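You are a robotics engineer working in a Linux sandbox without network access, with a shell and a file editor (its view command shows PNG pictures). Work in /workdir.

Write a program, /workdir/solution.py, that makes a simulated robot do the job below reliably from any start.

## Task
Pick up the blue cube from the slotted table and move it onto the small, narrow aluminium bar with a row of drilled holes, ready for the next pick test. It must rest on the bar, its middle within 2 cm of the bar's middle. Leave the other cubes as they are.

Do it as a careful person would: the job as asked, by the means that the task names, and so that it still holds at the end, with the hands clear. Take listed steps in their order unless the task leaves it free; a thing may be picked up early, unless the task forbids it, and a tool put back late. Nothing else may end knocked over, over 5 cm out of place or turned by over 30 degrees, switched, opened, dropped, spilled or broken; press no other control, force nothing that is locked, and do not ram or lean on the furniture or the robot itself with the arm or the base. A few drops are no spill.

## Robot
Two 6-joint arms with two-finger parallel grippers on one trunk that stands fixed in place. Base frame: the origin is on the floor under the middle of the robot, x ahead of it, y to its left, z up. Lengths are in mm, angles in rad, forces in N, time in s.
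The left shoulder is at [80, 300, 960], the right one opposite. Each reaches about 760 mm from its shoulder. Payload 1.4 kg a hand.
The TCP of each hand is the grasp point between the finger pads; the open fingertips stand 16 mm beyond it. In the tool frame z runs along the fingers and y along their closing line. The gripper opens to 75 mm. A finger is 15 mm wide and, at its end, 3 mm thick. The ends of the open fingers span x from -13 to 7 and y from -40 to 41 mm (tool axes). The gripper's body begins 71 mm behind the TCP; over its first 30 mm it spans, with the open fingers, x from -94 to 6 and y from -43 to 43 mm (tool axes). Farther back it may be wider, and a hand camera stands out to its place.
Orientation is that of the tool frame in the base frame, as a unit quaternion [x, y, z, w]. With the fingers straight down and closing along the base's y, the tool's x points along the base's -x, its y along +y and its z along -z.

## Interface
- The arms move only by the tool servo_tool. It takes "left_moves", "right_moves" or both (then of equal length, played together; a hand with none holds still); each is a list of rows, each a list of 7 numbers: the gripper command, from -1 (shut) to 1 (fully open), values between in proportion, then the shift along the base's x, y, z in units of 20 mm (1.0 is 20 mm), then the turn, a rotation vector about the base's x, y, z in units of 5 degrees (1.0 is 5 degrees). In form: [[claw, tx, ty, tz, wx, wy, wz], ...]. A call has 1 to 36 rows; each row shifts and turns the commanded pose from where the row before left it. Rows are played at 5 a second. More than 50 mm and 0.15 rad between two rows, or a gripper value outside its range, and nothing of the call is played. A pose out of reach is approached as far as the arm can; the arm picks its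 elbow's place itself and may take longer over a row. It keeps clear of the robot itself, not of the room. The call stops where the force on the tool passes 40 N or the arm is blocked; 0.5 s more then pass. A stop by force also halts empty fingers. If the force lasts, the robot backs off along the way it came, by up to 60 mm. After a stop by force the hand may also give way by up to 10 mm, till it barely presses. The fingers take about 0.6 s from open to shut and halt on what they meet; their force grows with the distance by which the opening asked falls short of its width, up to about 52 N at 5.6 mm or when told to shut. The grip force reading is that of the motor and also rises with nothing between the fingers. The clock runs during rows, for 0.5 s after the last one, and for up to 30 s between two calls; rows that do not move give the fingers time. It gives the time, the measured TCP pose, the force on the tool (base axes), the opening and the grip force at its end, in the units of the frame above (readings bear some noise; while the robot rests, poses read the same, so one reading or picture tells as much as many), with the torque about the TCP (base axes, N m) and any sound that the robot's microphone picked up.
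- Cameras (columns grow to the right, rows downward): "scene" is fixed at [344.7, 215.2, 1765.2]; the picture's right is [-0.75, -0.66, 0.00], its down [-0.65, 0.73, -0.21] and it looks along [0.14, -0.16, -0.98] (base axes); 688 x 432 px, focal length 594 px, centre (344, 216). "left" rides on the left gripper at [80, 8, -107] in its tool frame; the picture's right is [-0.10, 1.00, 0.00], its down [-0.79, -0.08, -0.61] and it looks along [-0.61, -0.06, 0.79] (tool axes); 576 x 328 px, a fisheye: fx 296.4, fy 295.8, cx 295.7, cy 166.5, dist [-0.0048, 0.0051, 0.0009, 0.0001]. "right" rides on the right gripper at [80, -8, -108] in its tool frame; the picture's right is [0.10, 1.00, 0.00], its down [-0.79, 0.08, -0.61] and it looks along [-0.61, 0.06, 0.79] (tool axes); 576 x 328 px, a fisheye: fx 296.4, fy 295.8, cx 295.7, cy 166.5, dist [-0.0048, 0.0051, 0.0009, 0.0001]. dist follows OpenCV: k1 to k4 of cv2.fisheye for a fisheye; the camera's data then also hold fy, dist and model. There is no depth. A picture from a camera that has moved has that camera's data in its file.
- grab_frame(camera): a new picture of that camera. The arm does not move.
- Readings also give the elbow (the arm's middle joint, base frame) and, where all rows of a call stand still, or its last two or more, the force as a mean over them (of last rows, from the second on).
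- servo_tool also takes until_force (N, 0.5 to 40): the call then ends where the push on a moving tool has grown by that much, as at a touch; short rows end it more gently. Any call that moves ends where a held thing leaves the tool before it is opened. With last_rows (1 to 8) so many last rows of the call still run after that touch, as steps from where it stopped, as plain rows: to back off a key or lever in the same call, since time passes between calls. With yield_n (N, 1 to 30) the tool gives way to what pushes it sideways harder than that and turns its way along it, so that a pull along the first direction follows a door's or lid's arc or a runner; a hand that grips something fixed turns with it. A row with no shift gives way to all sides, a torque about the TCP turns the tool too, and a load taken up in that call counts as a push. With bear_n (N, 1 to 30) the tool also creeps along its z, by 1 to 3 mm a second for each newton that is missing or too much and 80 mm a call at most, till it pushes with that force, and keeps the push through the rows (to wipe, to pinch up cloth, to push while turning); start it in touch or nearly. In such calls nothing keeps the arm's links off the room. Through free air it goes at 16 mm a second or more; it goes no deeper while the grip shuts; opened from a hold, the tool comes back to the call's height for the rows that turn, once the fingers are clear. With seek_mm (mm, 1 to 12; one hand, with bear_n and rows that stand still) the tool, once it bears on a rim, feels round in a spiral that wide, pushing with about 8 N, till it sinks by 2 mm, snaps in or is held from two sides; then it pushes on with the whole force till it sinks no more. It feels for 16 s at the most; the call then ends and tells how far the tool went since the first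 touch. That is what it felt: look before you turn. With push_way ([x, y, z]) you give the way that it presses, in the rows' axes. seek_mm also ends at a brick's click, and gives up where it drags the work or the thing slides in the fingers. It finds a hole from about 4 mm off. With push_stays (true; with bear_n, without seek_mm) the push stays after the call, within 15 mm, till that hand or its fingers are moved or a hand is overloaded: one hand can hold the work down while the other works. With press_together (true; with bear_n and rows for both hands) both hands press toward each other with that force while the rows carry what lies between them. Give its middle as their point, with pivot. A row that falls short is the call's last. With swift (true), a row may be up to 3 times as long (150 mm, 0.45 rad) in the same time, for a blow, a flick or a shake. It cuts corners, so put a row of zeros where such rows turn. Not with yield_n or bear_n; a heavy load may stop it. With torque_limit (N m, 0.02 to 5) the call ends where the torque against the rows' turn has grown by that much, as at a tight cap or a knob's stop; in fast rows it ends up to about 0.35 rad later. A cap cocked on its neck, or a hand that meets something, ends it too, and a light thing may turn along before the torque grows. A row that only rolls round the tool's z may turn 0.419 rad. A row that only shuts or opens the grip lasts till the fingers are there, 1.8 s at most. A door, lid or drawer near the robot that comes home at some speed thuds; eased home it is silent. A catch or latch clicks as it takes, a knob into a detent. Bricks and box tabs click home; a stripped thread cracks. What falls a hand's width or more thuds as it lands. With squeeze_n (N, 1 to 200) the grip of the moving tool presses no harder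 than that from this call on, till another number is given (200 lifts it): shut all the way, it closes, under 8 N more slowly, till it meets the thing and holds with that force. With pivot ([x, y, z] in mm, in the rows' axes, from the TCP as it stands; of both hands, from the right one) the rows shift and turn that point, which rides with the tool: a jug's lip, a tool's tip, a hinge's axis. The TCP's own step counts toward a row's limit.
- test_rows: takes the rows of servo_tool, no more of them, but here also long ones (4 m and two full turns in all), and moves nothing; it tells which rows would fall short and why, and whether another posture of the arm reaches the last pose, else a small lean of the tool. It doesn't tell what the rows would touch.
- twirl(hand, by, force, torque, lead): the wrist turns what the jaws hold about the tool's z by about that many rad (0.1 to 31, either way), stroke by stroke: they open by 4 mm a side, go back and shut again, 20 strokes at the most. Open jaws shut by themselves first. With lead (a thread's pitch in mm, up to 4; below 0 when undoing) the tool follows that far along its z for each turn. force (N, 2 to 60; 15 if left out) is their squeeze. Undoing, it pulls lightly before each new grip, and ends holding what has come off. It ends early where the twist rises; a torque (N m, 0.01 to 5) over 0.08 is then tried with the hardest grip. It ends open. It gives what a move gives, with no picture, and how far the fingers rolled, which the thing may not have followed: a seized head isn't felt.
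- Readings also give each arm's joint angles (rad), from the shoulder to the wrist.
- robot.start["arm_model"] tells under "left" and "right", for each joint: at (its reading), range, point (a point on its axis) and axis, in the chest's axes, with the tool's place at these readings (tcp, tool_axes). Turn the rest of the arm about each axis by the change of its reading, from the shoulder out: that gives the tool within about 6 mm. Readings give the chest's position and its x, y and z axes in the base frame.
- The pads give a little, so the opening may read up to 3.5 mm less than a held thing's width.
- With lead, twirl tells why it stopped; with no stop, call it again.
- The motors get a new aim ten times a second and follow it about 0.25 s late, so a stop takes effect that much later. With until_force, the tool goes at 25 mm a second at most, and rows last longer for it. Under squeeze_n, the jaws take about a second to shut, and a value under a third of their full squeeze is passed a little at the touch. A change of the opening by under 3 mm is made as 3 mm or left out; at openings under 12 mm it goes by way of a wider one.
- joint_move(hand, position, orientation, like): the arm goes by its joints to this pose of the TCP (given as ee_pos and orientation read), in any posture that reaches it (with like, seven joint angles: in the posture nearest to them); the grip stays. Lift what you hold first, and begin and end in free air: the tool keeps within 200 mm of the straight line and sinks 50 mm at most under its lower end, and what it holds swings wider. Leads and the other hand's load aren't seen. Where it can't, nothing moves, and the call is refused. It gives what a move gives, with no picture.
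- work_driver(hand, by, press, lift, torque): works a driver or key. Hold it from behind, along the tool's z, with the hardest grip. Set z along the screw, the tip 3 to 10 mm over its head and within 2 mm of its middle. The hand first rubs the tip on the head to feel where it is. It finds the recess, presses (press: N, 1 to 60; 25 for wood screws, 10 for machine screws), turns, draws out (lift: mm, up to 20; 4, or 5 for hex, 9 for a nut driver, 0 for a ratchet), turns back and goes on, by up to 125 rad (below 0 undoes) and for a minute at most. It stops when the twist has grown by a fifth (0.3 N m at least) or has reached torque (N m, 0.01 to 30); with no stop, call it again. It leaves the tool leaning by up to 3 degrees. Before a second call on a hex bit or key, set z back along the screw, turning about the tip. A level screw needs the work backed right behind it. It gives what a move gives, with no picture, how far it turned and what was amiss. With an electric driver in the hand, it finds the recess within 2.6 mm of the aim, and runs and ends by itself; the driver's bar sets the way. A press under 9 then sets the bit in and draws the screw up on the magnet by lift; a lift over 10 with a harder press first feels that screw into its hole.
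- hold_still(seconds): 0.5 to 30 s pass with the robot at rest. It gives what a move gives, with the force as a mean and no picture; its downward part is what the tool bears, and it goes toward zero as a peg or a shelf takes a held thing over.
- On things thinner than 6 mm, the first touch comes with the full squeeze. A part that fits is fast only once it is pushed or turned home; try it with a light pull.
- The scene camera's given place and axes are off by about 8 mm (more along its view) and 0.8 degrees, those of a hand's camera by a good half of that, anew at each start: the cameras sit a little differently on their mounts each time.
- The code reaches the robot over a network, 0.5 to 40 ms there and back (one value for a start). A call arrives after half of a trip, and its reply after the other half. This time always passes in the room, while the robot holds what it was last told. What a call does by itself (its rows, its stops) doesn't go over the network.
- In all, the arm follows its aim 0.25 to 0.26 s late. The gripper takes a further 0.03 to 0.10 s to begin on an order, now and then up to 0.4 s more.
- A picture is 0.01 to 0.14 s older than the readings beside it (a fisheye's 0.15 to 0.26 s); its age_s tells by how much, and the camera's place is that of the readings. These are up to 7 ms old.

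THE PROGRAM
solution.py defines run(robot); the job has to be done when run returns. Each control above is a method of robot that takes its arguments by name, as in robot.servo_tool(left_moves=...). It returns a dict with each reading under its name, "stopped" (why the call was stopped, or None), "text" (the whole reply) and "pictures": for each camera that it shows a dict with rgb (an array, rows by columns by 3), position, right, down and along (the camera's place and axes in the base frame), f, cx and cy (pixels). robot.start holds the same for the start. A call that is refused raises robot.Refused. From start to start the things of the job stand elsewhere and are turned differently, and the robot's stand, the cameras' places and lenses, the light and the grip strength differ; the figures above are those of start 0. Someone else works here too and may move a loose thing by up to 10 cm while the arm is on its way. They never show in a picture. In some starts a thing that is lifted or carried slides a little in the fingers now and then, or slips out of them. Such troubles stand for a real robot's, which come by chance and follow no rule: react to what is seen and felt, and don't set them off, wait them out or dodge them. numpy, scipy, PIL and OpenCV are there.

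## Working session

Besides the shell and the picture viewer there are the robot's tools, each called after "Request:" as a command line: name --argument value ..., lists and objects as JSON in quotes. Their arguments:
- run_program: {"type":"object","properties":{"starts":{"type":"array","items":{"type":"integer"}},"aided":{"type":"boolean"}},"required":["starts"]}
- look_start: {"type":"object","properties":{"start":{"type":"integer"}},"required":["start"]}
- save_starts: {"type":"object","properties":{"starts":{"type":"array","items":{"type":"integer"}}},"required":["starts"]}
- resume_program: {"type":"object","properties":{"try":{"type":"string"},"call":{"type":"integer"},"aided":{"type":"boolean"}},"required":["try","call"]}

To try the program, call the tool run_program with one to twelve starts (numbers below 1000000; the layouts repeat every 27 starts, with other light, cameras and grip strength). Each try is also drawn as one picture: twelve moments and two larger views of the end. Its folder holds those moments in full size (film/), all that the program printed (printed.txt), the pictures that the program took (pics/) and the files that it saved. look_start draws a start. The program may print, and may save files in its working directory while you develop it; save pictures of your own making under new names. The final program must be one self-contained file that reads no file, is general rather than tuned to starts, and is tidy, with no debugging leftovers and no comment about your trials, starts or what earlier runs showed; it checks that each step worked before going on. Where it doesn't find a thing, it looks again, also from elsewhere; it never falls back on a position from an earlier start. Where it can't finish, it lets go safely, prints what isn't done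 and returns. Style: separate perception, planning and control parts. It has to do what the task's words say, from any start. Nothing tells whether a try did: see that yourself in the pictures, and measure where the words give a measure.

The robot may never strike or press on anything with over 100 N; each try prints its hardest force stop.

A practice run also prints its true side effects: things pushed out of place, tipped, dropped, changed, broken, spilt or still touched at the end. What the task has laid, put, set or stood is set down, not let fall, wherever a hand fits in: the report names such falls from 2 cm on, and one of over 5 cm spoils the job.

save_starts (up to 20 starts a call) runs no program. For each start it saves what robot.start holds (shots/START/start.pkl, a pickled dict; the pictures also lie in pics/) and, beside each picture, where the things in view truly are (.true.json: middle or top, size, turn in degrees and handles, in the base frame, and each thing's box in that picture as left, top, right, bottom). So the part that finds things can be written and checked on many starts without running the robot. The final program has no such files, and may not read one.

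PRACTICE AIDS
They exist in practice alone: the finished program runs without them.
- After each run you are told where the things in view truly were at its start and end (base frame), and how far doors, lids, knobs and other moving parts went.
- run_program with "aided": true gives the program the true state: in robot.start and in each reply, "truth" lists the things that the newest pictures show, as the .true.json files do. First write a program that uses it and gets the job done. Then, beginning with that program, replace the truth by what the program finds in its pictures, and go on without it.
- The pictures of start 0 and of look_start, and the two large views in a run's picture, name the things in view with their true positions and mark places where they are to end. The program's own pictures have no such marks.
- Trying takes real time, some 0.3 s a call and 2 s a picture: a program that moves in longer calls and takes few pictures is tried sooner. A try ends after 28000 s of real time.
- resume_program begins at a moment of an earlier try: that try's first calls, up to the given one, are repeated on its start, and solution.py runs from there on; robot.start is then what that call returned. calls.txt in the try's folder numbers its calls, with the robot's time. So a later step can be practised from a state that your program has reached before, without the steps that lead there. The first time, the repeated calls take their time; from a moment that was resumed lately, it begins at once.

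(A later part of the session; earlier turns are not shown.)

```bash
cd /workdir; ls; wc -l src/*; cat build.sh; cat src/a_head.py src/d_ctrl.py src/z_dev.py
```

```text
build.sh
c1.py
f1.py
k1.py
kin.py
mont.py
my
p1.py
perc.py
pics
runs
shots
solution.py
src
start0
t1.py
t2.py
t3.py
t4.py
t5.py
t6.py
tab.py
util.py
v.py
   97 src/a_head.py
  501 src/b_perc.py
  227 src/c_plan.py
  349 src/d_ctrl.py
   45 src/z_dev.py
 1219 total
cd /workdir; cat src/a_head.py src/b_perc.py src/c_plan.py src/d_ctrl.py > perc.py
if [ "$1" = dev ]; then cat perc.py src/z_dev.py $2 > solution.py; else cp perc.py solution.py; fi
"""Moves the blue cube from the slotted table onto the middle of the drilled aluminium bar.

The scene camera gives the overview. Close work is guided by the hand cameras, which are
levelled on the table's slots and located on the gripper by the fingertips in their pictures.
Lengths are in mm, angles in rad.
"""
import math
from dataclasses import dataclass, replace
from itertools import product

import cv2
import numpy as np
from scipy import ndimage
from scipy.spatial.transform import Rotation

# The things.
CUBE = 50.0
BAR_LENGTH, BAR_WIDTH, BAR_HEIGHT = 114.0, 46.0, 12.0
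HOLES = 22.6 * np.arange(-2, 3)
SLOT_PITCH, SLOT_WIDTH = 50.0, 10.0
FIXTURE_HEIGHT = 28.0
TABLE_HEIGHTS = np.arange(700.0, 1000.0, 8.0)

# The gripper, in the tool frame.
FINGERTIP = np.array([6.0, 39.0, 16.0])
CAMERA_PLACE = np.array([80.0, 0.0, -107.0])
CAMERA_RADIUS = 16.0
OPEN, SHUT = 1.0, -1.0

# The job.
TOLERANCE = 20.0    # allowed distance between the middles of cube and bar
WELL_PLACED = 12.0  # beyond this the cube is set down anew
CARRY_HEIGHT = 34.0  # of the cube's underside over a clear table
ROUNDS = 8


# ======================================================================================
# Geometry
# ======================================================================================

UP = np.array([0.0, 0.0, 1.0])
CUBE_SYMMETRIES = np.round(Rotation.create_group("O").as_matrix())


def wrap(value, period=2 * np.pi):
    return (value + period / 2) % period - period / 2


def unit(vectors):
    return vectors / np.maximum(np.linalg.norm(vectors, axis=-1, keepdims=True), 1e-9)


def level_distance(first, second):
    return np.linalg.norm(first[..., :2] - second[..., :2], axis=-1)


def turn(rotation_vector):
    return Rotation.from_rotvec(rotation_vector).as_matrix()


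def turn_between(first, second):
    """Rotation vector that takes the first set of axes to the second."""
    return Rotation.from_matrix(second @ first.T).as_rotvec()


@dataclass(frozen=True)
class Pose:
    position: np.ndarray
    axes: np.ndarray

    @classmethod
    def upright(cls, position, heading):
        return cls(np.array(position, float), turn(UP * heading))

    @property
    def heading(self):
        return math.atan2(self.axes[1, 0], self.axes[0, 0])

    def __matmul__(self, other):
        return Pose(self.apply(other.position), self.axes @ other.axes)

    def apply(self, points):
        return self.position + np.asarray(points) @ self.axes.T

    def inverse(self):
        return Pose(-self.position @ self.axes, self.axes.T)

    def shifted(self, shift):
        return Pose(self.position + shift, self.axes)


def relabelled(cube, axes):
    """The same cube, with its edges named so that they lie nearest to the given axes."""
    options = cube.axes @ CUBE_SYMMETRIES
    return Pose(cube.position, options[np.argmax((options * axes).sum(axis=(1, 2)))])


# ======================================================================================
# Control
# ======================================================================================

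class Setback(Exception):
    """A step didn't work; the job goes on from a fresh overview."""


class Hand:
    """Moves one gripper in true poses and takes calibrated pictures with its camera."""

    def __init__(self, robot, name):
        self.robot, self.name = robot, name
        self.arm = Arm(name, robot.start["arm_model"][name], np.array(robot.start["chest position"]))
        self.grasp = None  # the tool's pose in the frame of the cube, while that is held
        self.levelled = False
        self.parked = False
        self._read(robot.start)
        self._aim, self._grip = self._reported, OPEN
        view = View.of(robot.start["pictures"][name])
        self._given_mount = self._reported.inverse() @ view.camera
        self._finger_pictures = []
        self._calibrate_mount(view)

    @property
    def pose(self):
        return self.arm.as_true(self._reported)

    @property
    def cube(self):
        return self.pose @ self.grasp.inverse()

    def _read(self, reply):
        self._reported = Pose(np.array(reply[f"{self.name}_ee_pos"]),
                              Rotation.from_quat(reply[f"{self.name}_orientation"]).as_matrix())
        self.opening = reply[f"{self.name}_grip_width"]

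    def _calibrate_mount(self, view):
        self._finger_pictures.append(np.log(view.grey(0.7) + 8))
        shift = find_mount_shift(replace(view, camera=self._given_mount), np.mean(self._finger_pictures, axis=0))
        self.lens = replace(view, camera=self._given_mount.shifted(shift))

    def look(self, table):
        """A new picture in the true frame; the slots in it update what is known of the tool's pose."""
        view = View.of(self.robot.grab_frame(camera=self.name)["pictures"][self.name])
        self._reported = view.camera @ self._given_mount.inverse()
        if self.opening > 74 and len(self._finger_pictures) < 3:
            self._calibrate_mount(view)
        view = replace(view, camera=self.pose @ self.lens.camera)
        height = view.camera.position[2] - table.z
        spread, doubt = (18, 0.06) if self.levelled else (50, 0.18)
        if height > spread + 25:
            slots = fit_slots(view, np.geomspace(height - spread, height + spread, 50), table.slot_heading, doubt)
            if slots:
                tool = Pose(self.pose.position, slots.correction @ self.pose.axes)
                rise = table.z + slots.height - (tool @ self.lens.camera).position[2]
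                self.arm.learn(self._reported, tool.shifted(UP * rise))
                self.levelled = True
        return replace(view, camera=self.pose @ self.lens.camera)

    def _drive(self, shift, rotation=np.zeros(3), step=10.0, pause=1):
        """Shifts and turns the aim evenly, by at most step mm a row, then waits for some rows."""
        count = max(1, math.ceil(max(np.linalg.norm(shift), 230 * np.linalg.norm(rotation)) / step))
        row = np.concatenate([shift / 20, np.degrees(rotation) / 5]) / count
        rows = [[self._grip, *row.tolist()]] * count + [[self._grip] + [0.0] * 6] * pause
        self._aim = Pose(self._aim.position + shift, turn(rotation) @ self._aim.axes)
        self.parked = False
        for first in range(0, len(rows), 36):
            reply = self.robot.servo_tool(**{f"{self.name}_moves": rows[first:first + 36]})
            self._read(reply)
            if reply["stopped"]:
                self._aim = self._reported
            if self.grasp and self.opening < CUBE - 8:
                self.grasp = None
                raise Setback("the cube slipped out of the fingers")
            if reply["stopped"]:
                raise Setback(f"the {self.name} arm was stopped: {reply['stopped']}")

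    def move(self, goal, step=25.0, pause=1):
        goal = self.arm.as_reported(goal)
        self._drive(goal.position - self._aim.position, turn_between(self._aim.axes, goal.axes), step, pause)

    def nudge(self, goal, tolerance=(2.0, 2.0, 2.5)):
        """Makes up for the friction by which the soft joints come to rest off their aim."""
        for _ in range(4):
            error = goal.position - self.pose.position
            if np.all(np.abs(error) < tolerance):
                break
            lead = self._aim.position + error * (np.abs(error) > np.divide(tolerance, 2))
            middle = self.arm.as_reported(goal).position
            self._drive(np.clip(lead, middle - 14, middle + 14) - self._aim.position, step=6.0)

    def set_grip(self, grip):
        self._grip = grip
        self._drive(np.zeros(3), pause=2)

    def lower_onto_support(self, goal):
        """Lowers the tool in short steps toward the goal, till it no longer follows; gives the height left."""
        stalled, trim = 0.0, np.zeros(2)
        for _ in range(30):
            error = goal.position - self.pose.position
            gap = -error[2]
            if gap < -7 or stalled >= (6 if gap < 4 else 24):
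                break
            step = 5.0 if gap > 8 else 3.0
            sideways = np.clip(trim + 0.6 * error[:2], -6, 6) - trim if gap > 3 and not stalled else np.zeros(2)
            trim += sideways
            self._drive(np.array([*sideways, -step]), pause=0)
            sunk = goal.position[2] + gap - self.pose.position[2]
            stalled = stalled + step if sunk < 0.4 * step else 0.0
        return self.pose.position[2] - goal.position[2]

    def let_go(self):
        self.grasp = None
        self.set_grip(OPEN)
        if self.opening < 70:
            self.set_grip(OPEN)

    def park(self, rise):
        """Draws the empty hand back and up by that much, then out of the way."""
        if rise > 0:
            self.move(hovering(self.pose, rise), step=12.0, pause=0)
        self._grip = OPEN
        self.move(parking_pose(self.arm))
        self.parked = True


class Job:
    def __init__(self, robot):
        self.robot = robot
        self.hands = {name: Hand(robot, name) for name in ("left", "right")}
        self.arms = [hand.arm for hand in self.hands.values()]
        self.table = self.cube = self.bar = None

    def run(self):
        trouble = None
        for rounds_left in reversed(range(ROUNDS)):
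            try:
                self.clear_hands()
                self.survey()
                distance = level_distance(self.cube.position, self.bar.position)
                if distance < (WELL_PLACED if rounds_left else TOLERANCE):
                    print(f"Done: the blue cube rests on the bar, {distance:.0f} mm from its middle.")
                    return
                trouble = f"it lies {distance:.0f} mm from the bar's middle"
                if rounds_left:
                    self.deliver(self.pick())
            except (Setback, self.robot.Refused) as setback:
                trouble = setback
                print(f"Setback: {setback}.")
        try:
            self.clear_hands()
        except (Setback, self.robot.Refused) as setback:
            print(f"The hands may not be clear: {setback}.")
        print(f"Not done: the blue cube isn't known to rest on the bar; {trouble}.")

    def clear_hands(self):
        for hand in self.hands.values():
            if hand.grasp:
                self.put_aside(hand)
            if not hand.parked:
                hand.park(self.table.z + 110 - hand.pose.position[2] if self.table else 80)

    # ---- Looking ---------------------------------------------------------------------

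    def overview(self):
        for _ in range(3):
            found = find_table(View.of(self.robot.grab_frame(camera="scene")["pictures"]["scene"]))
            if found:
                return found
        raise Setback("the slotted table isn't seen")

    def viewpoints(self):
        """Views from the scene camera, then from the hands as they sweep over the table."""
        for _ in range(2):
            self.table, view = self.overview()
            yield view
        for hand in self.hands.values():
            for pose in lookout_poses(hand.arm, self.table):
                hand.move(pose, pause=2)
                yield hand.look(self.table)
            self.clear_hands()

    def survey(self):
        """Finds the table, the bar and the cube afresh."""
        bar = cube = None
        for view in self.viewpoints():
            new_bar = find_bar(view, self.table) or (self.bar and find_bar(view, self.table, self.bar, 35))
            new_cube = find_cube(view, self.table)
            bar = new_bar or bar
            if new_cube and bar and lies_over(new_cube, bar):
                new_cube = find_cube(view, self.table, BAR_HEIGHT)
            cube = new_cube or cube
            if bar and cube:
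                self.clear_hands()
                self.bar, self.cube = bar, cube
                self.table = self.table.without(cube.position, CUBE + 5).with_bar(bar)
                return
        raise Setback("the blue cube isn't seen" if bar else "the drilled bar isn't seen")

    def see_cube(self, hand):
        """Measures the resting cube with the hand camera; gives how far it was from where expected."""
        cube = measure_resting_cube(hand.look(self.table), self.cube)
        if cube is None or not hand.levelled:
            raise Setback("the hand camera doesn't show the cube on the table where it was")
        before, self.cube = self.cube, cube
        return level_distance(before.position, cube.position) + CUBE * abs(wrap(cube.heading - before.heading))

    def see_hold(self, hand):
        """Measures how the cube sits in the fingers; gives the view."""
        view = hand.look(self.table)
        cube = measure_held_cube(view, hand.cube)
        if cube:
            hand.grasp = cube.inverse() @ hand.pose
        return view

    # ---- Picking ---------------------------------------------------------------------

    def plan_pick(self, arms):
        if min(delivery_costs(self.arms, self.bar, self.table, math.inf).values()) == math.inf:
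            raise Setback("the bar is out of reach")
        choice = plan_grasp(arms, self.cube, self.table, delivery_costs(arms, self.bar, self.table, RELAY_COST))
        if choice is None:
            raise Setback("the cube is out of reach")
        return self.hands[choice.arm.name], self.cube.inverse() @ choice.pose

    def pick(self):
        """Closes in on the cube, looking at each stage, and grips it; gives the hand that holds it."""
        hand, grasp = self.plan_pick(self.arms)
        for _ in range(4):
            hand.move(hovering(self.cube @ grasp, 70 if hand.levelled else 85), pause=2)
            surprise = self.see_cube(hand)
            _, grasp = self.plan_pick([hand.arm])
            if surprise < 35 and self.close_in(hand, grasp):
                break
        else:
            raise Setback("the fingers couldn't be lined up with the cube")
        hand.set_grip(SHUT)
        if abs(hand.opening - CUBE) > 5:
            hand.let_go()
            raise Setback("the fingers didn't close squarely on the cube")
        closing = hand.pose.axes[:, 1]
        cube = relabelled(self.cube, np.column_stack([np.cross(closing, UP), closing, UP]))
        hand.grasp = cube.inverse() @ hand.pose
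        hand.move(hand.pose.shifted(UP * (self.table.z + CUBE / 2 + CARRY_HEIGHT - cube.position[2])), 8.0, pause=2)
        self.see_hold(hand)
        if hand.cube.position[2] < cube.position[2] + 5:
            hand.let_go()
            raise Setback("the cube didn't come up with the fingers")
        return hand

    def close_in(self, hand, grasp):
        """Brings the open fingers round the cube; False, with them clear of it, if it has moved."""
        hand.move(backed_off(self.cube @ grasp, 60), step=15.0, pause=2)
        if self.see_cube(hand) > 12:
            return False
        goal = self.cube @ grasp
        hand.move(backed_off(goal, 48), step=8.0, pause=0)
        hand.move(goal.shifted(UP * 3), step=8.0)
        hand.nudge(goal)
        if self.see_cube(hand) > 10:
            hand.move(hovering(hand.pose), step=12.0)
            return False
        goal = self.cube @ grasp
        hand.nudge(goal, (3.0, 3.0, 4.0))
        if np.linalg.norm(goal.position - hand.pose.position) > 12:
            raise Setback("the fingers don't get down round the cube")
        return True

    # ---- Placing ---------------------------------------------------------------------

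    def carry(self, hand, cube):
        """Takes the held cube over that pose; gives the view from there."""
        raised, arrived = plan_carry(hand.cube, cube, hand.grasp, self.table)
        if raised.position[2] > hand.pose.position[2] + 8:
            hand.move(raised, step=8.0, pause=0)
        hand.move(arrived, step=14.0, pause=2)
        return self.see_hold(hand)

    def deliver(self, hand):
        """Sets the cube on the bar or, where this hold doesn't reach it, down for a better one."""
        for _ in range(4):
            set_down = plan_set_down(hand.arm, hand.grasp, self.bar, self.table, LEAST_SLACK)
            if set_down is None:
                relay = plan_relay(hand.arm, hand.grasp, hand.cube, self.arms, self.bar, self.table)
                if relay is None:
                    raise Setback("no free place leads on to the bar")
                self.carry(hand, relay.pose)
                self.set_down(hand, relay.pose)
                return
            placed = self.line_up(hand, set_down.pose)
            if placed:
                self.set_down(hand, placed)
                return
        raise Setback("the cube couldn't be lined up with the bar")

    def note_bar(self, bar):
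        moved = level_distance(bar.position, self.bar.position)
        self.bar, self.table = bar, self.table.with_bar(bar)
        return moved

    def line_up(self, hand, placed):
        """Brings the cube over the bar by sight; gives its pose on the bar, or None if a new plan is due."""
        for cube in plan_bar_views(hand.arm, hand.lens, hand.grasp, placed, self.bar, self.table):
            bar = find_bar(self.carry(hand, cube), self.table)
            if bar:
                break
            bar = find_bar(self.overview()[1], self.table)
            if bar and level_distance(bar.position, self.bar.position) > 30:
                break
        else:
            raise Setback("the bar isn't where it was")
        moved = self.note_bar(bar)
        placed = Pose(bar.position + UP * CUBE / 2, placed.axes)
        if moved > 30 or pose_cost(hand.arm, placed @ hand.grasp, self.table, LEAST_SLACK) == math.inf:
            return None
        bar = find_bar(self.carry(hand, placed), self.table, bar, 10)
        if bar:
            self.note_bar(bar)
            return Pose(bar.position + UP * CUBE / 2, placed.axes)
        return None

    def set_down(self, hand, cube):
        """Lowers the held cube till it rests in that pose, and only then lets go."""
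        above = cube.shifted(UP * 12) @ hand.grasp
        hand.move(above, step=6.0)
        hand.nudge(above, (2.5, 2.5, 20.0))
        self.see_hold(hand)
        gap = hand.lower_onto_support(cube @ hand.grasp)
        if not -7 <= gap < 15:
            raise Setback("the cube doesn't come to rest at the expected height")
        hand.let_go()

    def put_aside(self, hand):
        """Sets the held cube down on the nearest free place, failing that right where it is."""
        try:
            self.see_hold(hand)
            spot = cheapest(table_set_downs(hand.arm, hand.grasp, self.table, hand.cube.position, 150))
            if spot:
                self.carry(hand, spot.pose)
        except Setback as setback:
            print(f"Setback: {setback}.")
        if hand.grasp:
            hand.lower_onto_support(at_height(hand.cube, self.table, 0) @ hand.grasp)
            hand.let_go()


def run(robot):
    Job(robot).run()


# ---- DEV ----
import pickle, time, sys
np.set_printoptions(precision=1, suppress=True, linewidth=200, legacy='1.25')
_run = run
class _Spy:
    def __init__(s, robot):
        s.r = robot; s.start = robot.start; s.Refused = robot.Refused; s.truth = {}; s.out = open('trace.txt', 'w'); s.rec = []; s.n = 0
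    def p(s, *a): print(*a, file=s.out, flush=True)
    def stack(s):
        f = sys._getframe(2); o = []
        while f and f.f_code.co_name != 'run': o.append(f.f_code.co_name); f = f.f_back
        return '/'.join(x for x in o[::-1] if x != '_drive')
    def servo_tool(s, **k):
        r = s.r.servo_tool(**k); s.n += 1; h = list(k)[0][:-6]; hand = sys._getframe(1).f_locals['self']
        s.p(s.n, r['clock'], h[0], s.stack(), 'aim', hand._aim.position, 'err', np.array(r[h + '_ee_pos']) - hand._aim.position, 'tilt %.0f slack %.0f' % (np.degrees(np.arccos(-hand.arm.as_true(hand._aim).axes[2, 2])), hand.arm.slack(hand.arm.as_true(hand._aim))), 'F', r[h + '_force'], r[h + '_grip_width'], r['stopped'] or '', [(a, b) for a, b in r.items() if not a.startswith(('left', 'right', 'chest')) and a not in ('stopped', 'text', 'clock', 'truth', 'pictures')] or '')
        return r
    def grab_frame(s, camera):
        r = s.r.grab_frame(camera=camera); s.n += 1; s.truth = {x['name']: x for x in r.get('truth', [])}; s.cam = camera
        return r
    def __getattr__(s, n): return getattr(s.r, n)
def _watch(name, spy):
    f = globals()[name]
    def g(view, *a):
        t = time.process_time(); o = f(view, *a); t = time.process_time() - t
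        def plain(x):
            if isinstance(x, View): return dict(_t='View', rgb=x.rgb.astype(np.uint8), camera=plain(x.camera), focal=x.focal, centre=x.centre, fisheye=x.fisheye)
            if isinstance(x, (Pose, Table, SlotFit)): return dict(_t=type(x).__name__, **x.__dict__)
            return x
        if name == 'fit_slots':
            if o is None: spy.rec.append((name, spy.n, [plain(x) for x in (view, *a)], None, spy.truth))
            spy.p('   ', spy.n, name, spy.cam, o and (np.degrees(turn_between(np.eye(3), o.correction)), round(o.height, 1), round(o.height - (a[0][0] + a[0][-1]) / 2, 1))); return o
        T = spy.truth.get('drilled aluminium bar' if name == 'find_bar' else 'blue cube'); e = ''
        if T: e = f"true {T['centre']} {T['yaw']} tilt {T['tilt']}"
        if T and o: e += f" ERR {o.position - T['centre']} {wrap(np.degrees(o.heading) - T['yaw'], 90):.1f}"
        spy.p('   ', spy.n, name, spy.cam, o and f'{o.position} {np.degrees(o.heading):.0f} lean {np.degrees(np.arccos(min(1,o.axes[2, 2]))):.1f}', e, '%.1fs' % t)
        spy.rec.append((name, spy.n, [plain(x) for x in (view, *a)], plain(o), spy.truth))
        return o
    globals()[name] = g
def run(robot):
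    spy = _Spy(robot)
    for n in ('fit_slots', 'find_cube', 'find_bar', 'measure_resting_cube', 'measure_held_cube'): _watch(n, spy)
    try: _run(spy)
    finally: pickle.dump(spy.rec, open('rec.pkl', 'wb'))
```

```bash
cd /workdir; cat src/b_perc.py
```

```text
# ======================================================================================
# Perception
# ======================================================================================

@dataclass(frozen=True)
class View:
    """A picture with its camera, whose axes are the picture's right, its down and the view."""
    rgb: np.ndarray
    camera: Pose
    focal: np.ndarray
    centre: np.ndarray
    fisheye: object  # distortion coefficients, or None for a plain lens

    @classmethod
    def of(cls, picture):
        axes = Rotation.from_matrix(np.column_stack([picture[key] for key in ("right", "down", "along")]))
        return cls(np.asarray(picture["rgb"], np.float32),
                   Pose(np.array(picture["position"], float), axes.as_matrix()),
                   np.array([picture["f"], picture.get("fy", picture["f"])]),
                   np.array([picture["cx"], picture["cy"]]) - 0.5,
                   picture["dist"] if picture.get("model") == "fisheye" else None)

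    def grey(self, blur):
        return cv2.GaussianBlur(self.rgb.mean(axis=2), (0, 0), blur)

    def _distortion(self, angle):
        return np.polyval([*self.fisheye[::-1], 1.0], angle ** 2)

    def project(self, points):
        local = (points - self.camera.position) @ self.camera.axes
        if self.fisheye is None:
            return self.centre + self.focal * local[..., :2] / np.maximum(local[..., 2:], 1e-6)
        angle = np.arctan2(np.linalg.norm(local[..., :2], axis=-1, keepdims=True), local[..., 2:])
        return self.centre + self.focal * unit(local[..., :2]) * angle * self._distortion(angle)

    def rays(self, pixels):
        flat = (pixels - self.centre) / self.focal
        radius = np.linalg.norm(flat, axis=-1, keepdims=True)
        angle = np.arctan(radius)
        if self.fisheye is not None:
            for _ in range(4):
                angle = radius / self._distortion(angle)
        return np.concatenate([unit(flat) * np.sin(angle), np.cos(angle)], axis=-1) @ self.camera.axes.T

    def at_height(self, pixels, z):
        rays = self.rays(pixels)
        return self.camera.position + rays * (z - self.camera.position[2]) / np.minimum(rays[..., 2:], -1e-3)

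    def contains(self, pixels, margin=2):
        size = np.array(self.rgb.shape[1::-1])
        return np.all((pixels >= margin) & (pixels <= size - 1 - margin), axis=-1)


def sample(image, pixels):
    """Bilinear values of a one-channel image at (column, row) positions."""
    return ndimage.map_coordinates(image, [pixels[..., 1], pixels[..., 0]], order=1, mode="nearest")


def robust_fit(misfit, start, scales, firmness=0.0):
    """Gauss-Newton fit that discounts misfits beyond each of the scales in turn.

    firmness draws each parameter toward zero.
    """
    values = np.array(start, float)
    nudges = 1e-5 * np.eye(len(values))
    pull = np.eye(len(values)) * (np.square(firmness) + 1e-9)
    for scale in scales:
        off = misfit(values)
        slopes = np.array([misfit(values + nudge) - off for nudge in nudges]) / 1e-5
        smooth = np.abs(slopes).max(axis=0) < 1e4
        weighted = slopes * smooth / (1 + (off / scale) ** 2) ** 2
        values -= np.linalg.lstsq(weighted @ slopes.T + pull, weighted @ off + pull @ values, rcond=None)[0]
    return values


# ---- The table -----------------------------------------------------------------------

@dataclass(frozen=True)
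class SlotFit:
    correction: np.ndarray  # turns the camera's given axes into its true ones
    height: float           # of the camera over the table
    phase: float            # distance across the slots from the camera to a slot's middle


@dataclass(frozen=True)
class Table:
    z: float
    slot_heading: float
    outline: np.ndarray  # polygon round the part that was seen
    clutter: np.ndarray  # x, y and height of spots where something stands

    def inset(self, point):
        return cv2.pointPolygonTest(self.outline, (float(point[0]), float(point[1])), True)

    def height_near(self, points, radius):
        near = level_distance(np.reshape(points, (-1, 1, 3)), self.clutter) < radius
        return self.clutter[near.any(axis=0), 2].max(initial=0.0)

    def without(self, points, radius):
        near = level_distance(np.reshape(points, (-1, 1, 3)), self.clutter) < radius
        return replace(self, clutter=self.clutter[~near.any(axis=0)])

    def with_bar(self, bar):
        spine = hole_places(bar)
        spine[:, 2] = BAR_HEIGHT
        return replace(self, clutter=np.vstack([self.without(spine, BAR_WIDTH).clutter, spine]))


def straight_edges(view):
    """Pixels on strong, straight edges, and the direction to their lighter side."""
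    grey = view.grey(1.0)
    gy, gx = np.gradient(grey)
    slope = np.hypot(gx, gy)
    strong = np.nonzero((slope > 0.1 * grey) & (slope > 3))
    pixels = np.column_stack(strong[::-1]).astype(float)
    xx, xy, yy = (cv2.GaussianBlur(part, (0, 0), 2.5)[strong] for part in (gx * gx, gx * gy, gy * gy))
    angle = np.arctan2(2 * xy, xx - yy) / 2
    normals = np.column_stack([np.cos(angle), np.sin(angle)])
    normals *= np.sign(normals[:, 0] * gx[strong] + normals[:, 1] * gy[strong])[:, None]
    before, here, after = (sample(slope, pixels + step * normals) for step in (-1, 0, 1))
    straight = np.hypot(2 * xy, xx - yy) > 0.8 * (xx + yy)
    keep = (here > before) & (here >= after) & straight & view.contains(pixels)
    peak = 0.5 * (after - before)[keep] / (2 * here - before - after)[keep]
    return pixels[keep] + peak[:, None] * normals[keep], normals[keep]


def across_slots(rays, rotation):
    """How far across the slots the turned rays meet the table, per unit of camera height."""
    turned = rays @ rotation.T
    return turned[:, 0] / np.maximum(-turned[:, 2], 0.02)


def align_with_slots(rays, planes):
    """The rotation after which the edges run along y, as seen in their falling into sharp lines."""
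    lean = robust_fit(lambda slant: planes @ [slant[0], 1, slant[1]], np.zeros(2), np.geomspace(0.2, 0.05, 8))

    def sharpness(option):
        angles = np.arctan(across_slots(rays, turn([-option[1], 0, option[0]])))
        counts = np.bincount(((angles + 2) / 0.002).astype(int))
        return np.sum(np.convolve(counts, [1, 2, 1]) ** 2)

    for step in (0.008, 0.002):
        lean = max((lean + step * np.array(move) for move in product(range(-6, 7), repeat=2)), key=sharpness)
    return turn([-lean[1], 0, lean[0]])


def fit_slots(view, heights, slot_heading, doubt):
    """A camera's attitude and height from the parallel, evenly spaced slots; None if they don't show.

    heights are the camera heights to consider; doubt is the angle by which its axes may be off.
    """
    pixels, normals = straight_edges(view)
    to_table = turn(UP * (np.pi / 2 - slot_heading))
    rays, lighter, onward = (view.rays(pixels + step) @ to_table.T
                             for step in (0, normals, normals[:, ::-1] * [1, -1]))
    planes = unit(np.cross(rays, onward))
    spacing = view.focal[0] * SLOT_PITCH / np.median(heights) * rays[:, 2] ** 2 / np.hypot(rays[:, 0], rays[:, 2])
    grey = view.grey(0.6)
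    rib, slot, next_rib = (sample(grey, pixels + normals * part * spacing[:, None]) for part in (0.15, -0.1, -0.45))
    keep = np.flatnonzero((rays[:, 2] < -0.15) & (spacing > 9) & (np.abs(planes[:, 1]) < doubt + 0.05)
                          & (next_rib - slot > 0.3 * (rib - slot)))
    if len(keep) < 300:
        return None
    keep = keep[::1 + len(keep) // 2000]
    rays, lighter, planes = rays[keep], lighter[keep], planes[keep]

    aligned = align_with_slots(rays, planes)
    from_middle = np.sign(across_slots(lighter, aligned) - across_slots(rays, aligned)) * SLOT_WIDTH / 2

    def places(fit, directions):
        return fit[3] * across_slots(directions, turn(fit[:3])) - fit[4] - from_middle

    def pixels_off(fit):
        place = places(fit, rays)
        return wrap(place, SLOT_PITCH) / np.maximum(np.abs(places(fit, lighter) - place), 0.05)

    def fit_from(pitch):
        rotation = turn([0, pitch, 0]) @ aligned
        middles = np.outer(heights, across_slots(rays, rotation)) - from_middle
        comb = np.exp(2j * np.pi * middles / SLOT_PITCH).sum(axis=1)
        top = np.argmax(np.abs(comb))
        guess = [*turn_between(np.eye(3), rotation), heights[top], np.angle(comb[top]) * SLOT_PITCH / (2 * np.pi)]
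        return robust_fit(pixels_off, guess, np.geomspace(4.0, 1.0, 12))

    best = min(map(fit_from, np.arange(-doubt, doubt, 0.025)), key=lambda fit: np.minimum(pixels_off(fit) ** 2, 1).sum())
    good = np.abs(pixels_off(best)) < 1.0
    per_slot = np.unique(np.round(places(best, rays)[good] / SLOT_PITCH), return_counts=True)[1]
    if (good.mean() < 0.5 or np.sum(per_slot > 30) < 3 or not heights.min() < best[3] < heights.max()
            or np.linalg.norm(best[:3]) > 1.5 * doubt):
        return None
    return SlotFit(to_table.T @ turn(best[:3]) @ to_table, best[3], best[4])


def main_edge_heading(view):
    """The level direction in which most edges of an overhead view run."""
    pixels, normals = straight_edges(view)
    z = np.median(TABLE_HEIGHTS)
    along = view.at_height(pixels + normals[:, ::-1] * [1, -1], z) - view.at_height(pixels, z)
    degrees = np.round(np.degrees(np.arctan2(along[:, 1], along[:, 0]))).astype(int) % 180
    votes = ndimage.gaussian_filter1d(np.bincount(degrees, minlength=180).astype(float), 3, mode="wrap")
    return np.radians(np.argmax(votes))


def find_table(view):
    """The table under an overhead view, and that view levelled; None if it doesn't show.

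    The table extends as far as its slots do. Where a slot is interrupted, something stands:
    a flat fixture if the gap is long, else a thing as tall as a cube.
    """
    rough_heading = main_edge_heading(view)
    slots = fit_slots(view, view.camera.position[2] - TABLE_HEIGHTS, rough_heading, 0.06)
    if slots is None:
        return None
    yaw = turn_between(np.eye(3), slots.correction)[2]
    view = replace(view, camera=Pose(view.camera.position, turn(-UP * yaw) @ slots.correction @ view.camera.axes))
    frame = Pose.upright(view.camera.position - UP * slots.height, rough_heading - yaw - np.pi / 2)

    step = 4.0
    across, along = np.meshgrid(slots.phase + SLOT_PITCH * np.arange(-20, 21), np.arange(-1000, 1000, step),
                                indexing="ij")
    spots = frame.apply(np.stack([across, along, np.zeros_like(along)], axis=-1))
    light = view.rgb.max(axis=2)
    profile = [ndimage.uniform_filter1d(sample(light, view.project(spots + frame.axes[:, 0] * side * SLOT_WIDTH)), 3)
               for side in (-0.9, -0.15, 0.15, 0.9)]
    in_view = view.contains(view.project(spots), 8)

    def runs(flags, length):
        return ndimage.binary_opening(flags, np.ones((1, round(length / step))))

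    is_slot = runs(in_view & (np.maximum(*profile[1:3]) < 0.88 * np.minimum(*profile[::3]) - 3), 28)
    patches, _ = ndimage.label(runs(is_slot, 60))
    slots_spanned = [rows.stop - rows.start for rows, _ in ndimage.find_objects(patches)]
    surface = np.isin(patches, 1 + np.flatnonzero(np.array(slots_spanned) >= 4))
    if not surface.any():
        return None
    table = Table(frame.position[2], rough_heading - yaw,
                  cv2.convexHull(spots[surface][:, :2].astype(np.float32)), np.zeros((0, 3)))
    covered = runs(in_view & ~is_slot, 16)
    spots[..., 2] = np.where(runs(covered, 150), FIXTURE_HEIGHT, CUBE)
    clutter = [spot for spot in spots[covered] if table.inset(spot) > 10]
    return replace(table, clutter=np.reshape(clutter, (-1, 3))), view


# ---- The cube ------------------------------------------------------------------------

CUBE_EDGES = np.array([edge for edge in product((-1, 0, 1), repeat=3) if np.count_nonzero(edge) == 2])

# How firmly a fit keeps to its guess: shifts along the cube's axes, then turns about them.
AT_KNOWN_HEIGHT = np.array([0.02, 0.02, 10, 2000, 2000, 2])
UPRIGHT = np.array([0.02, 0.02, 0.02, 500, 500, 2])
BETWEEN_JAWS = np.array([0.02, 0.1, 0.02, 80, 10, 300])
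ANY_WAY = np.array([0.02, 0.02, 0.02, 5, 5, 2])


def blue_mask(view):
    rgb = cv2.GaussianBlur(view.rgb, (0, 0), 0.8)
    mask = rgb[..., 2] - rgb[..., :2].max(axis=2) > 0.2 * rgb[..., 2] + 3
    return cv2.morphologyEx(mask.astype(np.uint8), cv2.MORPH_OPEN, np.ones((3, 3), np.uint8))


def steepest_change(view, pixels, normals, reach):
    """How far along its normal from each pixel the colour changes most, and by how much."""
    steps = np.arange(-reach - 1, reach + 1.1, 0.25)
    lines = pixels[:, None] + steps[:, None] * normals[:, None]
    strips = lines + np.multiply.outer([-1.5, 0, 1.5], normals[:, None, ::-1] * [1, -1])
    colours = np.stack([sample(view.rgb[..., channel], strips).mean(axis=0) for channel in range(3)], axis=-1)
    change = np.linalg.norm(colours[:, 8:] - colours[:, :-8], axis=-1)
    return steps[4 + change.argmax(axis=1)], change.max(axis=1)


def blue_outlines(view):
    """The outline of each blue patch, in pixels."""
    for contour in cv2.findContours(blue_mask(view), cv2.RETR_EXTERNAL, cv2.CHAIN_APPROX_NONE)[0]:
        pixels = contour[:, 0].astype(float)
        outward = unit(np.roll(pixels, -3, axis=0) - np.roll(pixels, 3, axis=0))[:, ::-1] * [-1, 1]
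        keep = np.flatnonzero(view.contains(pixels, 3))[::1 + len(pixels) // 200]
        if cv2.contourArea(contour) > 150 and len(keep) > 30:
            pixels, outward = pixels[keep] + outward[keep], outward[keep]
            yield pixels + steepest_change(view, pixels, outward, 2)[0][:, None] * outward


def visible_edges(cube, eye):
    """Both ends of each edge of the faces that are clearly turned to the eye."""
    local = cube.inverse().apply(eye)
    edges = CUBE_EDGES[(CUBE_EDGES * local).max(axis=1) >= min(CUBE / 2 + 5, np.abs(local).max())]
    return [cube.apply((edges + end * (edges == 0)) * CUBE / 2) for end in (-1, 1)]


def adjusted(pose, change):
    return pose @ Pose(change[:3], turn(change[3:]))


def fit_to_outline(view, outline, guess, firmness):
    """The change to the guess that brings the cube's edges nearest to an outline."""
    eye, rays = view.camera.position, view.rays(outline)

    def pixels_off(change):
        first, last = (unit(ends - eye) for ends in visible_edges(adjusted(guess, change), eye))
        normals = unit(np.cross(first, last))
        beside = rays @ normals.T
        beyond = np.maximum(rays @ np.cross(first, normals).T, rays @ np.cross(normals, last).T).clip(0)
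        angles = np.copysign(np.hypot(beside, beyond), beside)
        return view.focal[0] * angles[np.arange(len(rays)), np.abs(angles).argmin(axis=1)]

    return robust_fit(pixels_off, np.zeros(6), np.geomspace(15.0, 2.0, 14), firmness)


def fit_to_edges(view, guess, change, firmness):
    """Draws the cube's edges onto those in the picture; gives the pose and the share that is borne out."""
    for reach in (4, 4, 3, 3):
        cube = adjusted(guess, change)
        first, last = (cube.inverse().apply(ends) for ends in visible_edges(cube, view.camera.position))
        points, onward = (np.vstack([first + (last - first) * (part + lead) for part in np.linspace(0.1, 0.9, 12)])
                          for lead in (0, 0.01))
        pixels = view.project(cube.apply(points))
        normals = unit(view.project(cube.apply(onward)) - pixels)[:, ::-1] * [1, -1]
        offsets, strength = steepest_change(view, pixels, normals, reach)
        usable = (strength > 5) & view.contains(pixels)

        def pixels_off(change):
            moved = view.project(adjusted(guess, change).apply(points)) - pixels
            return usable * ((moved * normals).sum(axis=1) - offsets)

        change = robust_fit(pixels_off, change, (reach, 2.0, 1.5), firmness)
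    return adjusted(guess, change), np.mean(usable & (np.abs(pixels_off(change)) < 1.2))


def fit_cube(view, outline, guesses, firmness):
    """The best cube pose for a blue patch, and how well the picture bears it out, from 0 to 1."""
    blue = blue_mask(view)
    body = 0.4 * CUBE * np.array(list(product((-1, -0.3, 0.3, 1), repeat=3)))
    fits = []
    for guess in guesses:
        cube, share = fit_to_edges(view, guess, fit_to_outline(view, outline, guess, firmness), firmness)
        fits.append((cube, share * min(1.0, sample(blue, view.project(cube.apply(body))).mean() / 0.8)))
    return best_fit(fits)


def best_fit(fits):
    return max(fits, key=lambda fit: fit[1], default=(None, 0.0))


def find_cube(view, table, support=0.0):
    """The blue cube seen from afar, taken to stand upright that high over the table; or None."""
    z = table.z + support + CUBE / 2
    fits = []
    for outline in blue_outlines(view):
        spots = view.at_height(outline, z)
        middle = spots.mean(axis=0)
        if table.inset(middle) > -150 and 0.4 * CUBE < level_distance(spots, middle).mean() < 1.5 * CUBE:
            guesses = [Pose.upright(middle, heading) for heading in np.radians([0, 30, 60])]
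            fits.append(fit_cube(view, outline, guesses, AT_KNOWN_HEIGHT))
    cube, quality = best_fit(fits)
    return Pose.upright([*cube.position[:2], z], cube.heading) if quality > 0.4 else None


def outlines_near(view, position, radius):
    """Each cube-sized blue outline near a position, with its middle at the same distance."""
    eye = view.camera.position
    for outline in blue_outlines(view):
        spots = eye + np.linalg.norm(position - eye) * view.rays(outline)
        middle = spots.mean(axis=0)
        size = np.linalg.norm(spots - middle, axis=1).mean()
        if np.linalg.norm(middle - position) < radius and 0.3 * CUBE < size < 1.5 * CUBE:
            yield outline, middle


def measure_resting_cube(view, expected):
    """The blue cube's pose from close by, upright unless it clearly leans on something; or None."""
    upright, leaning = [], []
    for outline, middle in outlines_near(view, expected.position, 3 * CUBE):
        guesses = [Pose.upright(middle, expected.heading + yaw) for yaw in np.radians([-30, 0, 30])]
        upright.append(fit_cube(view, outline, [Pose.upright(expected.position, expected.heading), *guesses], UPRIGHT))
        if upright[-1][1] < 0.8:
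            leaning.append(fit_cube(view, outline, [expected, *guesses], ANY_WAY))
    cube, quality = best_fit([(Pose.upright(cube.position, cube.heading), quality) for cube, quality in upright]
                             + [(cube, quality - 0.15) for cube, quality in leaning])
    return relabelled(cube, turn(UP * expected.heading)) if quality > 0.5 else None


def measure_held_cube(view, expected):
    """The pose of the cube between the jaws, which close along its y; or None."""
    guesses = [expected @ Pose(np.zeros(3), turn([0, pitch, 0])) for pitch in (0, -0.3, 0.3)]
    cube, quality = best_fit(fit_cube(view, outline, [*guesses, Pose(middle, expected.axes)], BETWEEN_JAWS)
                             for outline, middle in outlines_near(view, expected.position, CUBE))
    return cube if quality > 0.5 else None


# ---- The bar -------------------------------------------------------------------------

def hole_places(bar):
    return bar.apply(HOLES[:, None] * [1.0, 0.0, 0.0])


def lies_over(cube, bar):
    return np.all(np.abs(bar.inverse().apply(cube.position)[:2]) < [BAR_LENGTH / 2, BAR_WIDTH / 2])


class BarEvidence:
    """Signs of the bar in a view redrawn from straight above, at 1 mm a pixel, at the bar's top."""

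    def __init__(self, view, corner, size):
        self.corner = corner
        x, y = np.meshgrid(np.arange(size[0]), np.arange(size[1]))
        pixels = view.project(corner + np.stack([x, y, np.zeros_like(x)], axis=-1))
        grey = cv2.GaussianBlur(sample(view.grey(0.4), pixels), (0, 0), 1.0)
        blue = cv2.dilate(sample(blue_mask(view), pixels), np.ones((13, 13), np.uint8))
        ring = cv2.circle(np.zeros((15, 15), np.uint8), (7, 7), 6, 1)
        around = cv2.erode(grey, ring)
        self.visible = (view.contains(pixels, 6) & (blue == 0)).astype(np.float32)
        self.spot = (around - grey) / (around + 10) * view.contains(pixels)
        self.spot_nearby = cv2.dilate(self.spot, np.ones((5, 5), np.uint8))
        self.edge = (np.hypot(*np.gradient(np.log(grey + 10))) / 0.04).clip(0, 1) * self.visible

    def holes(self):
        """The middles of the clearest small dark spots."""
        labels, count = ndimage.label(self.spot > 0.12)
        names = np.arange(1, count + 1)
        clearest = names[np.argsort(ndimage.sum_labels(self.spot, labels, names))[::-1][:40]]
        return np.reshape(ndimage.center_of_mass(self.spot, labels, clearest), (-1, 2))[:, ::-1]

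    def judge(self, middles, headings):
        """For each placing of the bar: its score, the holes seen, and those that should show but don't."""
        along = np.column_stack([np.cos(headings), np.sin(headings)])[:, None]

        def at(image, points):
            points = np.array(points, float)
            return sample(image, middles[:, None] + points[:, :1] * along + points[:, 1:] * along[..., ::-1] * [-1, 1])

        row = [(x, 0) for x in HOLES]
        rim = [*product(np.linspace(-50, 50, 8), (-BAR_WIDTH / 2, BAR_WIDTH / 2)),
               *product((-BAR_LENGTH / 2, BAR_LENGTH / 2), np.linspace(-18, 18, 5))]
        face = list(product(np.linspace(-50, 50, 12), (-14, 14)))
        strength = at(self.spot_nearby, row)
        seen = strength > 0.12
        missing = (~seen & (at(self.visible, row) > 0.5)).sum(axis=1)
        score = ((strength / 0.25).clip(0, 1) * seen).sum(axis=1) - missing
        score += 2 * (at(self.edge, rim).mean(axis=1) - at(self.edge, face).mean(axis=1))
        return score, seen.sum(axis=1), missing


def find_bar(view, table, expected=None, radius=None):
    """The middle of the bar's top and its direction, from its row of holes; or None.

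    Four holes have to show. Within radius of an expected pose, any that aren't hidden will do.
    """
    if expected is None:
        low, high = table.outline.min(axis=(0, 1)) - 100, table.outline.max(axis=(0, 1)) + 100
        headings = np.radians(np.arange(0, 180, 1.5))
    else:
        low, high = (expected.position[:2] + side * (radius + 75) for side in (-1, 1))
        headings = expected.heading + np.radians(np.arange(-9, 9.1, 1.0))
    evidence = BarEvidence(view, np.array([*low, table.z + BAR_HEIGHT]), (high - low).astype(int))
    holes = evidence.holes()
    if not len(holes):
        return None
    hole, offset, heading = (grid.ravel() for grid in np.meshgrid(np.arange(len(holes)), HOLES, headings))
    middles = holes[hole] - offset[:, None] * np.column_stack([np.cos(heading), np.sin(heading)])
    score, seen, missing = evidence.judge(middles, heading)
    if expected is None:
        plausible = (seen >= 4) & (score > 2.5)
    else:
        plausible = ((seen >= 4) | (missing == 0)) & (score > 1) & (
            level_distance(low + middles, expected.position) < radius)
    if not plausible.any():
        return None

    best = np.argmax(np.where(plausible, score, -np.inf))
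    along = np.array([np.cos(heading[best]), np.sin(heading[best])])
    apart = np.linalg.norm((middles[best] + HOLES[:, None] * along)[:, None] - holes, axis=-1)
    matched = apart.min(axis=1) < 5
    offsets, places = HOLES[matched], holes[apart.argmin(axis=1)[matched]]
    if np.ptp(offsets) > 40:
        along = unit(np.polyfit(offsets, places, 1)[0])
    elif expected is not None:
        along = expected.axes[:2, 0]
    middle = low + (places - offsets[:, None] * along).mean(axis=0)
    return Pose.upright([*middle, table.z + BAR_HEIGHT], math.atan2(along[1], along[0]))


# ---- The fingers ---------------------------------------------------------------------

def find_mount_shift(view, brightness):
    """How far a hand camera sits from its given place, from the open fingers' dark, tapering ends.

    view has its camera in the tool frame; brightness is a mean of log-grey pictures.
    """
    rim = [(side * (1.3 + 0.2 * back), -back, side, 0) for back in range(2, 28, 3) for side in (-1, 1)]
    rim += [(across, 0, 0, 1.5) for across in (-0.5, 0, 0.5)]
    points = np.array([FINGERTIP * [1, finger, 1] + [0, y, z] for finger in (-1, 1) for y, z, _, _ in rim])
    outward = np.array([[0, y, z] for _, _, y, z in rim] * 2)
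    shift = np.zeros(3)
    for step, count, spread in ((2.0, 8, 1.3), (0.5, 5, 0.7)):
        options = shift + step * np.array(list(product(range(-count, count + 1), repeat=3)))
        outside, inside = (sample(brightness, view.project(points + side * outward - options[:, None]))
                           for side in (spread, -spread))
        contrast = np.tanh(outside - inside).mean(axis=1) - 1e-4 * (options ** 2).sum(axis=1)
        shift = options[np.argmax(contrast)]
    return shift if contrast.max() > 0.15 else np.zeros(3)
```

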